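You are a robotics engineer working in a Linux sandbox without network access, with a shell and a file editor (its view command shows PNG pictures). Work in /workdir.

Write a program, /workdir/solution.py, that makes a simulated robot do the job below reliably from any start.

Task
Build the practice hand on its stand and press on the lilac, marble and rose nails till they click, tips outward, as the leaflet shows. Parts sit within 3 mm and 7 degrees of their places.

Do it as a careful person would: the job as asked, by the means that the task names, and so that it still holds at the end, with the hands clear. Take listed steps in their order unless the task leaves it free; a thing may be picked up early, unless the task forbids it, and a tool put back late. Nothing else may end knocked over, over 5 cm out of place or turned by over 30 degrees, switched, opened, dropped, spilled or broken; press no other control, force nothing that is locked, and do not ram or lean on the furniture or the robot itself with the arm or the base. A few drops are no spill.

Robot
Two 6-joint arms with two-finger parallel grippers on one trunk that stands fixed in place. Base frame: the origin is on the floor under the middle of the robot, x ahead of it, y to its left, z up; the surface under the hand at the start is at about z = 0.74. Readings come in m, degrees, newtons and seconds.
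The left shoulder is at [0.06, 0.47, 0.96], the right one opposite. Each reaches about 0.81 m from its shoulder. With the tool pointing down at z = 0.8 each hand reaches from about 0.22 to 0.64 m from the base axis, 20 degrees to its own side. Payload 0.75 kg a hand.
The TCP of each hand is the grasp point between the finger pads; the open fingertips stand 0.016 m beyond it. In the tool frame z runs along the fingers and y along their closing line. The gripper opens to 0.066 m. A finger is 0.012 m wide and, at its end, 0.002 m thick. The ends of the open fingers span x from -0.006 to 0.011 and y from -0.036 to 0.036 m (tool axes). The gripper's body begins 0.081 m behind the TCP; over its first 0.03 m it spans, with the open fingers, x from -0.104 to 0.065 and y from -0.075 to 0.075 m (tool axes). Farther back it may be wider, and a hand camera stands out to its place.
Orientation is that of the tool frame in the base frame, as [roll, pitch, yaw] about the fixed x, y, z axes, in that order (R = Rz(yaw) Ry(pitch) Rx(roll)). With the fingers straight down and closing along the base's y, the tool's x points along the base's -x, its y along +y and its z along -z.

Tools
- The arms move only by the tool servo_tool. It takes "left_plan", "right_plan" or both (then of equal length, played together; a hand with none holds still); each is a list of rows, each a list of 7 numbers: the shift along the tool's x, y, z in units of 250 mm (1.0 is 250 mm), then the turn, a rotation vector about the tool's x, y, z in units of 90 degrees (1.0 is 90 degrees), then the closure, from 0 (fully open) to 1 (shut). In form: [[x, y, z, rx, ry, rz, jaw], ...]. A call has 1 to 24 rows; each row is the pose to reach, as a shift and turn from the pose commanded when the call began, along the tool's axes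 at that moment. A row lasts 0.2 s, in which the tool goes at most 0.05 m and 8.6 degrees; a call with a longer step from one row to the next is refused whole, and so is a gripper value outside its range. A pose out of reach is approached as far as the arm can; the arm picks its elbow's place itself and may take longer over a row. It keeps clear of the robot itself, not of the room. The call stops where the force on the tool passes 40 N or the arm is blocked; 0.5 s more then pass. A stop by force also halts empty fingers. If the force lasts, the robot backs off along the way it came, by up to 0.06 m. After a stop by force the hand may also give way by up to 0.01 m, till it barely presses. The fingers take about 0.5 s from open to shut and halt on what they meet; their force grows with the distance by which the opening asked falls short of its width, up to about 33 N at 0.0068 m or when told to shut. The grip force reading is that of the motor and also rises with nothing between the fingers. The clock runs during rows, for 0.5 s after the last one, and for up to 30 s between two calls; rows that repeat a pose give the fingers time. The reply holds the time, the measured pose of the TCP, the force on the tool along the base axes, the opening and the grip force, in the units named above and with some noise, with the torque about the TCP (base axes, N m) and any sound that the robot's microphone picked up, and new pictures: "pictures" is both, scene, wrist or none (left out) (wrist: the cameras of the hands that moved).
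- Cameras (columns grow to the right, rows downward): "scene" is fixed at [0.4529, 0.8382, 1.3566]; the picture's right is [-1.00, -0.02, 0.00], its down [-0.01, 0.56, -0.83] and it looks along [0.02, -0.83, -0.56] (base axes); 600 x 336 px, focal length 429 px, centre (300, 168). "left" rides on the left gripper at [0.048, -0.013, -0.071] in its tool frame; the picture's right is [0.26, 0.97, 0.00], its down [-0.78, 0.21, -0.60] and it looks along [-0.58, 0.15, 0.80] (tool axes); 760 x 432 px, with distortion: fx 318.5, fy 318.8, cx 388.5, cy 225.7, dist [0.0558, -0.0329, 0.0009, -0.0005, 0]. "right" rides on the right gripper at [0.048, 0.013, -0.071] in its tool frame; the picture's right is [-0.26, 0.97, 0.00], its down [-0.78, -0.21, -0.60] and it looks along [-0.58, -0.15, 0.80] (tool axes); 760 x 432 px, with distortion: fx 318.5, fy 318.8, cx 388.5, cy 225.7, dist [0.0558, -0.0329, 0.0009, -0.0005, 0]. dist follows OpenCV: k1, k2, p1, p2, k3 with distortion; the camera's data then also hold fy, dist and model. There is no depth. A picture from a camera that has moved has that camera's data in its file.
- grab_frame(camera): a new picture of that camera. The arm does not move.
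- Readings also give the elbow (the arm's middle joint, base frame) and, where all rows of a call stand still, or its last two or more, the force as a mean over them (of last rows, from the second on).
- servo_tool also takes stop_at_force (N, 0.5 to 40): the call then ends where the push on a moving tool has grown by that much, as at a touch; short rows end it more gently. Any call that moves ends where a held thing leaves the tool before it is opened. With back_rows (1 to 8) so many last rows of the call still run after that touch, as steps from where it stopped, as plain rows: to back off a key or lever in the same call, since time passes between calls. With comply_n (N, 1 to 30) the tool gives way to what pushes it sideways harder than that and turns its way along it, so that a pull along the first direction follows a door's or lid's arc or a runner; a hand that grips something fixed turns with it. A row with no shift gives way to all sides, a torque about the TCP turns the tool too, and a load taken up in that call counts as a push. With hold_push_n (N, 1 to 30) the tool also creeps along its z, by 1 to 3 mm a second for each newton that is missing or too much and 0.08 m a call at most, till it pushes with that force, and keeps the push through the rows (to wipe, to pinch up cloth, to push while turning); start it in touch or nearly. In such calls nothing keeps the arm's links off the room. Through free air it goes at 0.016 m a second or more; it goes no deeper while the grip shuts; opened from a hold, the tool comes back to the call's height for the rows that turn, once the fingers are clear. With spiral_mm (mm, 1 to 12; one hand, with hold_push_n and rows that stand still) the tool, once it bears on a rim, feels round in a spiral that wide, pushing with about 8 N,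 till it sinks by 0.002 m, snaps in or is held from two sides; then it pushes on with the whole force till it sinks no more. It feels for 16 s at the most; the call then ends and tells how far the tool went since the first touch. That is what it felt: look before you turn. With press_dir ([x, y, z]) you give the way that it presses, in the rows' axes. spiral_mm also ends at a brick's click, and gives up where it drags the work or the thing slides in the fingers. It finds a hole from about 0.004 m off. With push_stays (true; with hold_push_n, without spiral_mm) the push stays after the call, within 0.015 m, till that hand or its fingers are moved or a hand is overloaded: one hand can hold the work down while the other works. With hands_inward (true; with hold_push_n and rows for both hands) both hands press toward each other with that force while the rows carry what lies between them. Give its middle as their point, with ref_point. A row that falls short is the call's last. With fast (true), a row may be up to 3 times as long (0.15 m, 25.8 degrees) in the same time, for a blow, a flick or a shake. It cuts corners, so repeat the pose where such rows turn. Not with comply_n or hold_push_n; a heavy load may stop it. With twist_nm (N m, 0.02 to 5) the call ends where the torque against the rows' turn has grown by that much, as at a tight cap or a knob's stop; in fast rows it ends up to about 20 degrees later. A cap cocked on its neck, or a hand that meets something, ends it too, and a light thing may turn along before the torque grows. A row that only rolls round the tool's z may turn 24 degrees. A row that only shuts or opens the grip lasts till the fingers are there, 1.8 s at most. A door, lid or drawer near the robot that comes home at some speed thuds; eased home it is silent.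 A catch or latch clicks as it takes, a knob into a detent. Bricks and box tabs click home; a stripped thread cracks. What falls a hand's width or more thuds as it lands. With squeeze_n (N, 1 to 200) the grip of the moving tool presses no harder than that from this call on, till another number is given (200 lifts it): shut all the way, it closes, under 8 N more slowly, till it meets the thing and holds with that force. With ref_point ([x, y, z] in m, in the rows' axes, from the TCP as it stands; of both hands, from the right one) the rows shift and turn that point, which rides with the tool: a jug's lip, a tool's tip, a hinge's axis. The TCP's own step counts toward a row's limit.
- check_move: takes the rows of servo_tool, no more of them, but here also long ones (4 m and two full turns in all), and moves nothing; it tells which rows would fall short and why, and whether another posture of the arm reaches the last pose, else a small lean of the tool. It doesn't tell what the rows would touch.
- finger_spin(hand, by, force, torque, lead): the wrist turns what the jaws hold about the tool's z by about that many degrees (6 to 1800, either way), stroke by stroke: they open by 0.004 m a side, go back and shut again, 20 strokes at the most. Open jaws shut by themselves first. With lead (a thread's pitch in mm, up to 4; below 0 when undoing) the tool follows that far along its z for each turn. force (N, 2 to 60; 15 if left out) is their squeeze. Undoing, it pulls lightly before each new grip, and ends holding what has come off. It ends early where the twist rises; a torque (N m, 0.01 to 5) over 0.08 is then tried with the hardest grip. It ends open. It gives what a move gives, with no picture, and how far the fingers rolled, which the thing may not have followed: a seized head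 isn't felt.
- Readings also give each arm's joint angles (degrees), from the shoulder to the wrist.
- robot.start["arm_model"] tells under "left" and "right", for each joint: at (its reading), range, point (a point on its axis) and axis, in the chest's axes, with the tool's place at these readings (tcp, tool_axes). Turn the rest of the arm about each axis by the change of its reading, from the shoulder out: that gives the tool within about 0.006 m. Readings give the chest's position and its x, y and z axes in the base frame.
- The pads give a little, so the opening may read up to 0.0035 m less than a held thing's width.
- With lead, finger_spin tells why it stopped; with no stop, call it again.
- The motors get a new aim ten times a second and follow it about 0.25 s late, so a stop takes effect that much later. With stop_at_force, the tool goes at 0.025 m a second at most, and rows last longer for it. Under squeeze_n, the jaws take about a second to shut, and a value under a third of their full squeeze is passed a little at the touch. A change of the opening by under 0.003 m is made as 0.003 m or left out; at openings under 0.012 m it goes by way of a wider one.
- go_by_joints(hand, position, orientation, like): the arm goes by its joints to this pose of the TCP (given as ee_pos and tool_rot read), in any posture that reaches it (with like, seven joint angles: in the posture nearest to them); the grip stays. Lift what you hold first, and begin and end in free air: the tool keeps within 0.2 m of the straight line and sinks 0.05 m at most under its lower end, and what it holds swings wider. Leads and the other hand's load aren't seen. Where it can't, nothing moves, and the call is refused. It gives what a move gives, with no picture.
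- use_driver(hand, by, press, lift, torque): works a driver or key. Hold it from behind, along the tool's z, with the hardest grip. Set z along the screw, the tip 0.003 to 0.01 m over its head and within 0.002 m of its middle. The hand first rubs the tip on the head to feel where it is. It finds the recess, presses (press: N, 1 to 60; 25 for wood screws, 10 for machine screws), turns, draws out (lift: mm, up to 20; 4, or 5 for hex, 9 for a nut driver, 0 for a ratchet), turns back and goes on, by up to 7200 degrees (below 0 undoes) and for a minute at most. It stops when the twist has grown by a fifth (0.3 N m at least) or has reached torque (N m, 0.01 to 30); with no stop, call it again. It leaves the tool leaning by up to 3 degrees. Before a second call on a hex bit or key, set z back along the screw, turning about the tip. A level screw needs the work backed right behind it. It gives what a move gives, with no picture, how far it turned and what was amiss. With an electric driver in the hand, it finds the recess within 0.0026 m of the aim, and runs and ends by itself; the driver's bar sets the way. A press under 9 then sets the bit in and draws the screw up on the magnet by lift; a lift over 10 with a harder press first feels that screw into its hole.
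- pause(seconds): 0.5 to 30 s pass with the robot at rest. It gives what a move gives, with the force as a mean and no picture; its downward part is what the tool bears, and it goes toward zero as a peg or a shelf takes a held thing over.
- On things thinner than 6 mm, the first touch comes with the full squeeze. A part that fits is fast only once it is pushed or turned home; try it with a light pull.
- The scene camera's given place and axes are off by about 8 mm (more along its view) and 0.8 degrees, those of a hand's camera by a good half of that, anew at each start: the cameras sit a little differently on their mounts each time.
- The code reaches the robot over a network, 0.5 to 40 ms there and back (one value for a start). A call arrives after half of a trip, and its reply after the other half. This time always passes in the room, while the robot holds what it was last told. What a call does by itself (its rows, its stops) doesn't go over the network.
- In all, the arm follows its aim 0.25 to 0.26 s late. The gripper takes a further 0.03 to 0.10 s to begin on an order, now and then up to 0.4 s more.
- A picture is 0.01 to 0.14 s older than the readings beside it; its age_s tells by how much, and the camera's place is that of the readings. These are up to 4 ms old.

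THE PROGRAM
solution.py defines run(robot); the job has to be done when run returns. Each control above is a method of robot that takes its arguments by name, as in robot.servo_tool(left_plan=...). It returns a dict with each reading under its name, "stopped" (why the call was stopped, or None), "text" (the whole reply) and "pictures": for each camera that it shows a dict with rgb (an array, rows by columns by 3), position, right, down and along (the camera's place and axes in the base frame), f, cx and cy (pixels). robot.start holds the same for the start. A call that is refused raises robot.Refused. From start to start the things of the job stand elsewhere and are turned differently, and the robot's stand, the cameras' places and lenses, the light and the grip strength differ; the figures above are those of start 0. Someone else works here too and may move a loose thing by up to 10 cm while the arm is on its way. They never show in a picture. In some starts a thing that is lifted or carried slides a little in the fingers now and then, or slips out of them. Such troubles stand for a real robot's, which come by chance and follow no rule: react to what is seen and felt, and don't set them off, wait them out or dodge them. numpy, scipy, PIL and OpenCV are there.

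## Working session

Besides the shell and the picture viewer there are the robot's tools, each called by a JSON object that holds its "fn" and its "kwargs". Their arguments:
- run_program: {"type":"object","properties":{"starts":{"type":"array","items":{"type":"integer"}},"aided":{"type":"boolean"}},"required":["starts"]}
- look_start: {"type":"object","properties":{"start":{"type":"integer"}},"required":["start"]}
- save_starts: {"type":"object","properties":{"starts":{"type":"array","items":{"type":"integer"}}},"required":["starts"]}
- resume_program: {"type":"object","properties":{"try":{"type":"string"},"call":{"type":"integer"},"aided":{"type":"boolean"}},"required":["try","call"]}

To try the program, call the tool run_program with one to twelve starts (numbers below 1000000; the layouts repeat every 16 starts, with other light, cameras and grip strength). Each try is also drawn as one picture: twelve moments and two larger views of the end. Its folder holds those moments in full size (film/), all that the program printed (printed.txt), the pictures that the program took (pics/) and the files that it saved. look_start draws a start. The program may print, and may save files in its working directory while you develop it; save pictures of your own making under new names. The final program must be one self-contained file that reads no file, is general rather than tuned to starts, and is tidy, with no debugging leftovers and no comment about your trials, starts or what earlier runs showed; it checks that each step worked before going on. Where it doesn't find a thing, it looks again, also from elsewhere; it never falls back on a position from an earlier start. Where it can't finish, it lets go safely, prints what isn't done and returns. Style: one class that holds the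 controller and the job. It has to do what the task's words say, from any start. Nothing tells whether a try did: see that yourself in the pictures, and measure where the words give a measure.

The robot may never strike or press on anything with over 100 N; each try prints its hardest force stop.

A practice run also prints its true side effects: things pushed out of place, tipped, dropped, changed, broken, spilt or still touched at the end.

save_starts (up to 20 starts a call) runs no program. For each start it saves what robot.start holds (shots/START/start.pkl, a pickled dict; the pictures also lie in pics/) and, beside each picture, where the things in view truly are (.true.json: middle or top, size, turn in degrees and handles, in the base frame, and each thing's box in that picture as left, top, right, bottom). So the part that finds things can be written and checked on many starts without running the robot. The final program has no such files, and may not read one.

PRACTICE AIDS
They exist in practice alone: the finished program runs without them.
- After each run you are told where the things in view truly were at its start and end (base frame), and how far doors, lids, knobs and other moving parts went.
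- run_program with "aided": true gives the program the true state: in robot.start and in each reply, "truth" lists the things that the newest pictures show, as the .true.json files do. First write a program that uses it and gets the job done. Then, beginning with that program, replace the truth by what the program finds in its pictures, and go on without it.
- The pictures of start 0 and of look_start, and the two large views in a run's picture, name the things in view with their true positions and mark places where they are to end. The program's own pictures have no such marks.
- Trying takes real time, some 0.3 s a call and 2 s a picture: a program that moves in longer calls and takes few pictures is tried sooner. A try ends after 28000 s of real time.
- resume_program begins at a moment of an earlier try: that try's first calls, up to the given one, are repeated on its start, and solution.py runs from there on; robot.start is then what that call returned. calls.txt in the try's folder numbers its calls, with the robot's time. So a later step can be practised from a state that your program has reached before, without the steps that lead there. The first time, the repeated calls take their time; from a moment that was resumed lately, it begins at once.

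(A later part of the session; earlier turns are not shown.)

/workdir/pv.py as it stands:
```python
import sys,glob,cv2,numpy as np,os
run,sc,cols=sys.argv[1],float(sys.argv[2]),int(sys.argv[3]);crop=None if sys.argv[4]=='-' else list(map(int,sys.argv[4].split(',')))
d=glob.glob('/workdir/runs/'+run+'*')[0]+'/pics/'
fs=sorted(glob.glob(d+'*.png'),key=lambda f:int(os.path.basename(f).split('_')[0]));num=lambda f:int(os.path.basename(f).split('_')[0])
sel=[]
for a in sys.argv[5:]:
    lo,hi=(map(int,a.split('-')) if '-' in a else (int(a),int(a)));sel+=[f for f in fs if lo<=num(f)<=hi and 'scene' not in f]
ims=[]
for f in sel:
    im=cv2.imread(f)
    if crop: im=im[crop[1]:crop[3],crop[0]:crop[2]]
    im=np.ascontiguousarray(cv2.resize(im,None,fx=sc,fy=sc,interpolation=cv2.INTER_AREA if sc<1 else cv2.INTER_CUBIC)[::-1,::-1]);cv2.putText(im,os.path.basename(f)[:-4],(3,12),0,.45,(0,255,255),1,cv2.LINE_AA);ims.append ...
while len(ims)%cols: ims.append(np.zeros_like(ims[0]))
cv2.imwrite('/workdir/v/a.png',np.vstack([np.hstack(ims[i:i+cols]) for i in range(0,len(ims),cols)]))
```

View /workdir/v/b.png

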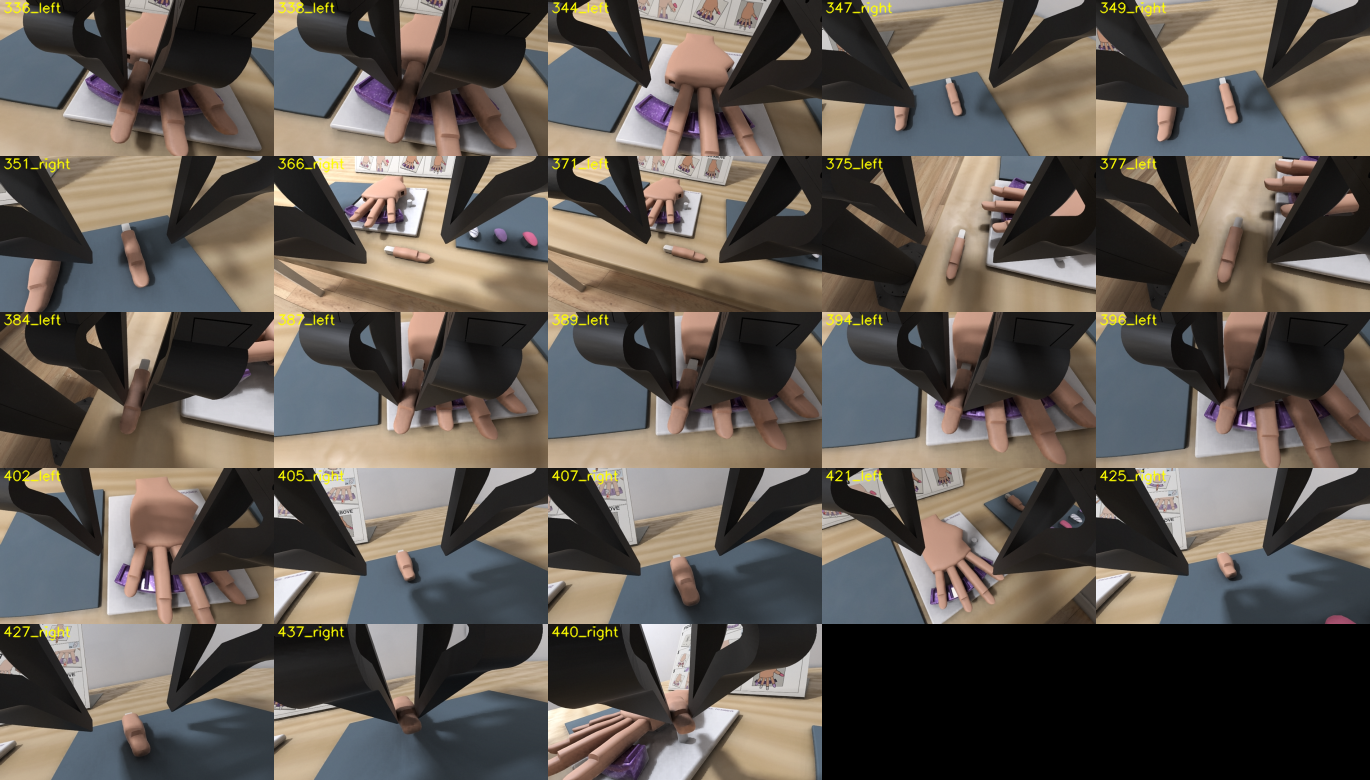

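View /workdir/v/a.png

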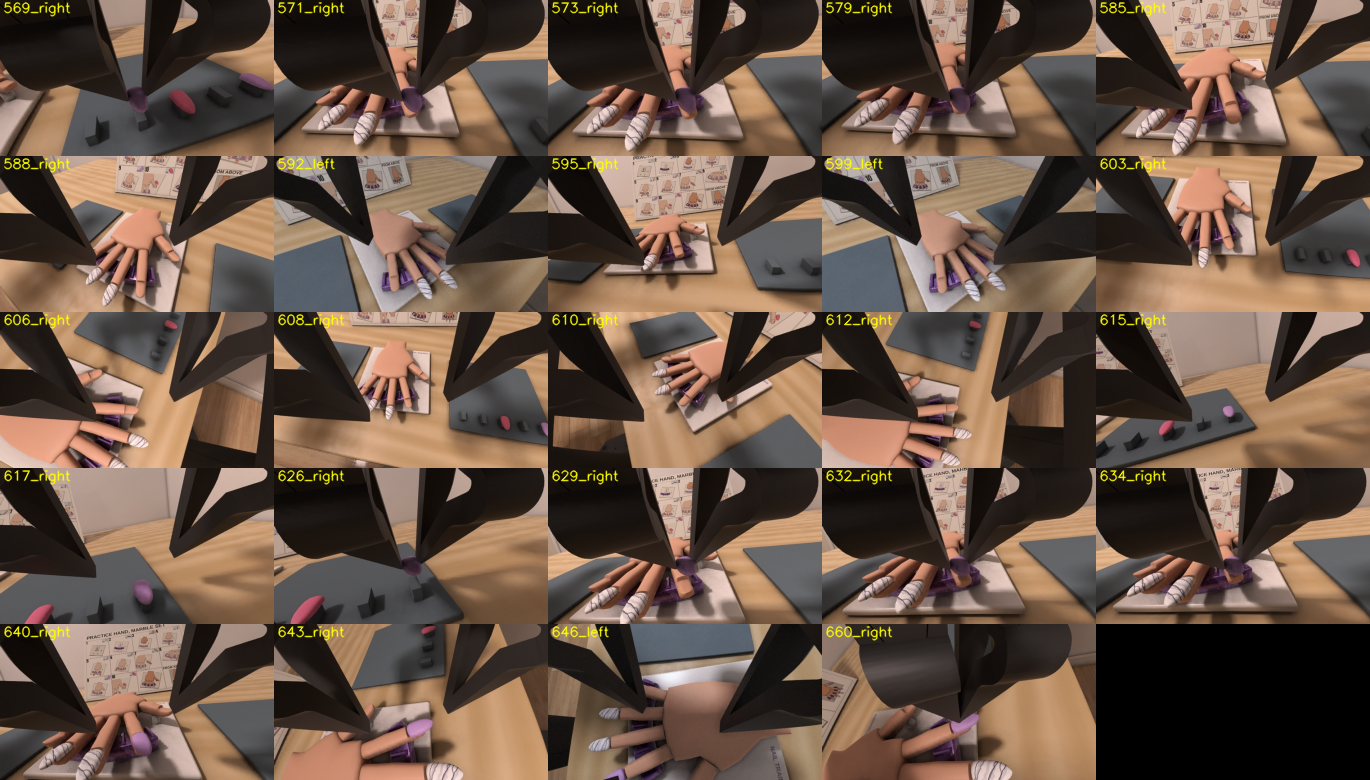

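```bash
cd /workdir && python pv.py 107_start276 0.55 3 - 442-466; cmp job.py solution.py && diff -rq src src_v18 && echo same; grep -n "truth\|open(\|imwrite\|pickle\|import dv" solution.py; grep -n "^import\|^from" solution.py
```

```text
same
2:from collections import Counter
3:from contextlib import suppress
4:from itertools import combinations, product
5:from operator import attrgetter
6:from types import SimpleNamespace as Bag
8:import cv2
9:import numpy as np
10:from numpy.linalg import inv, norm, solve
11:from scipy.spatial import ConvexHull
12:from scipy.spatial.distance import cdist
13:from scipy.spatial.transform import Rotation
14:from scipy.special import expit
```

View /workdir/v/a.png

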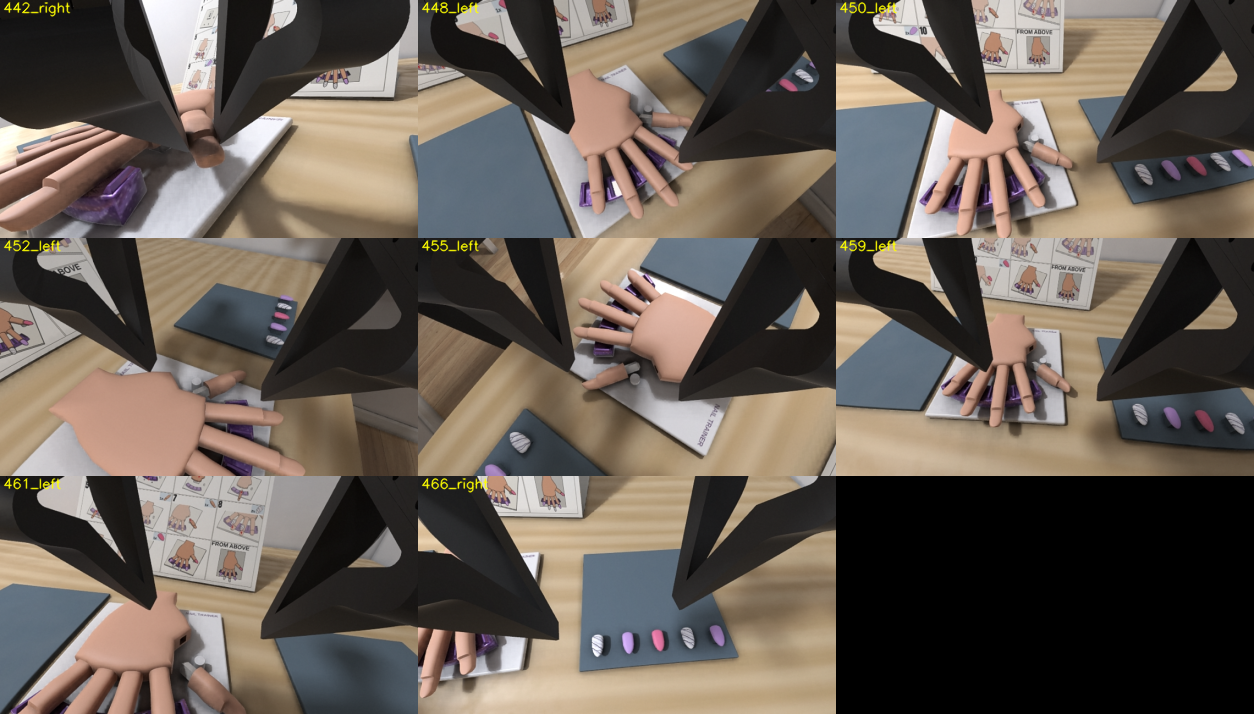

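View /workdir/runs/107_start274/film.png

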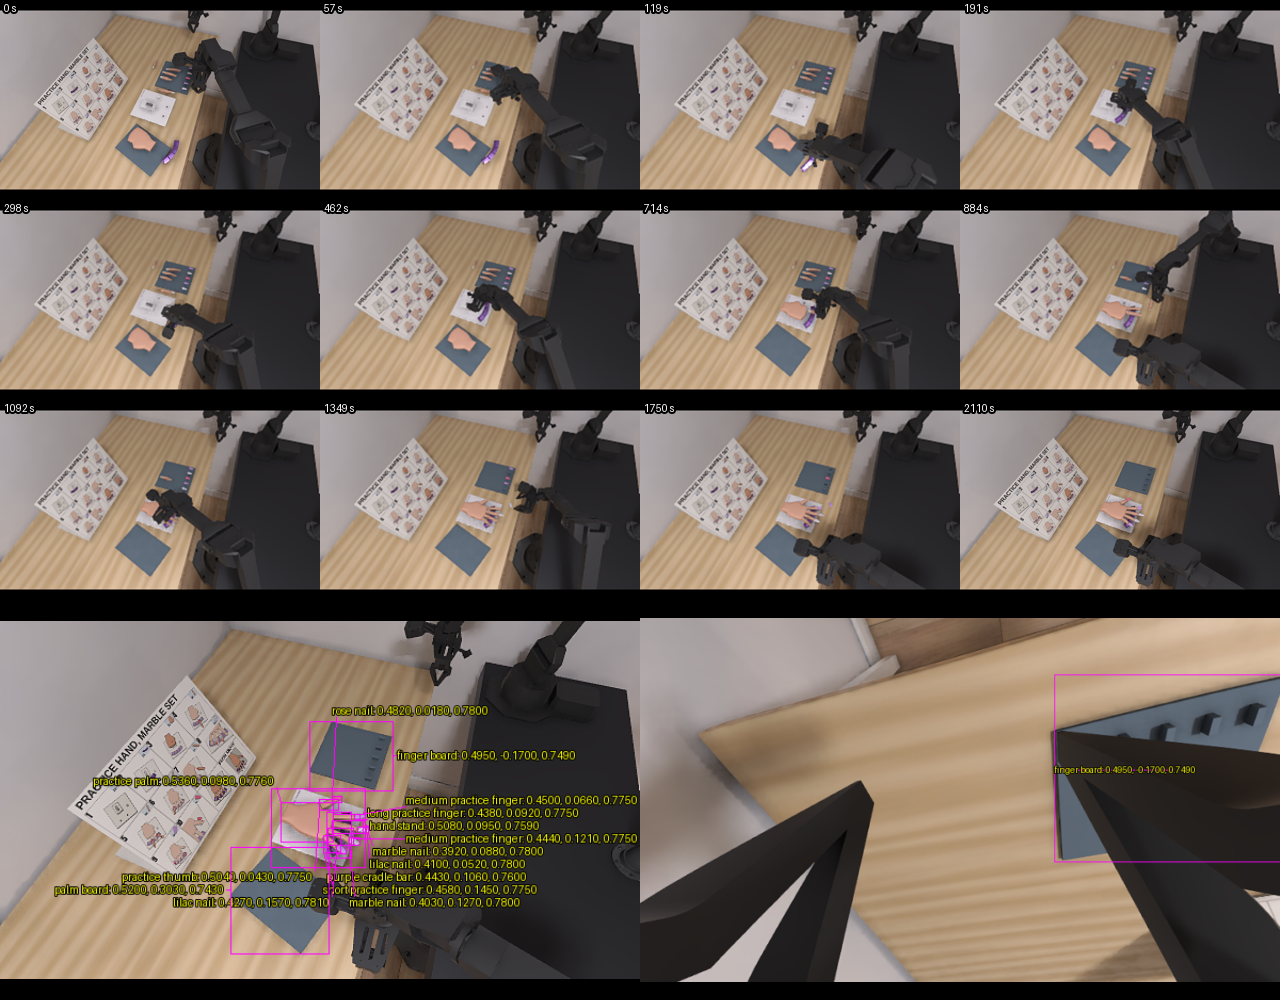

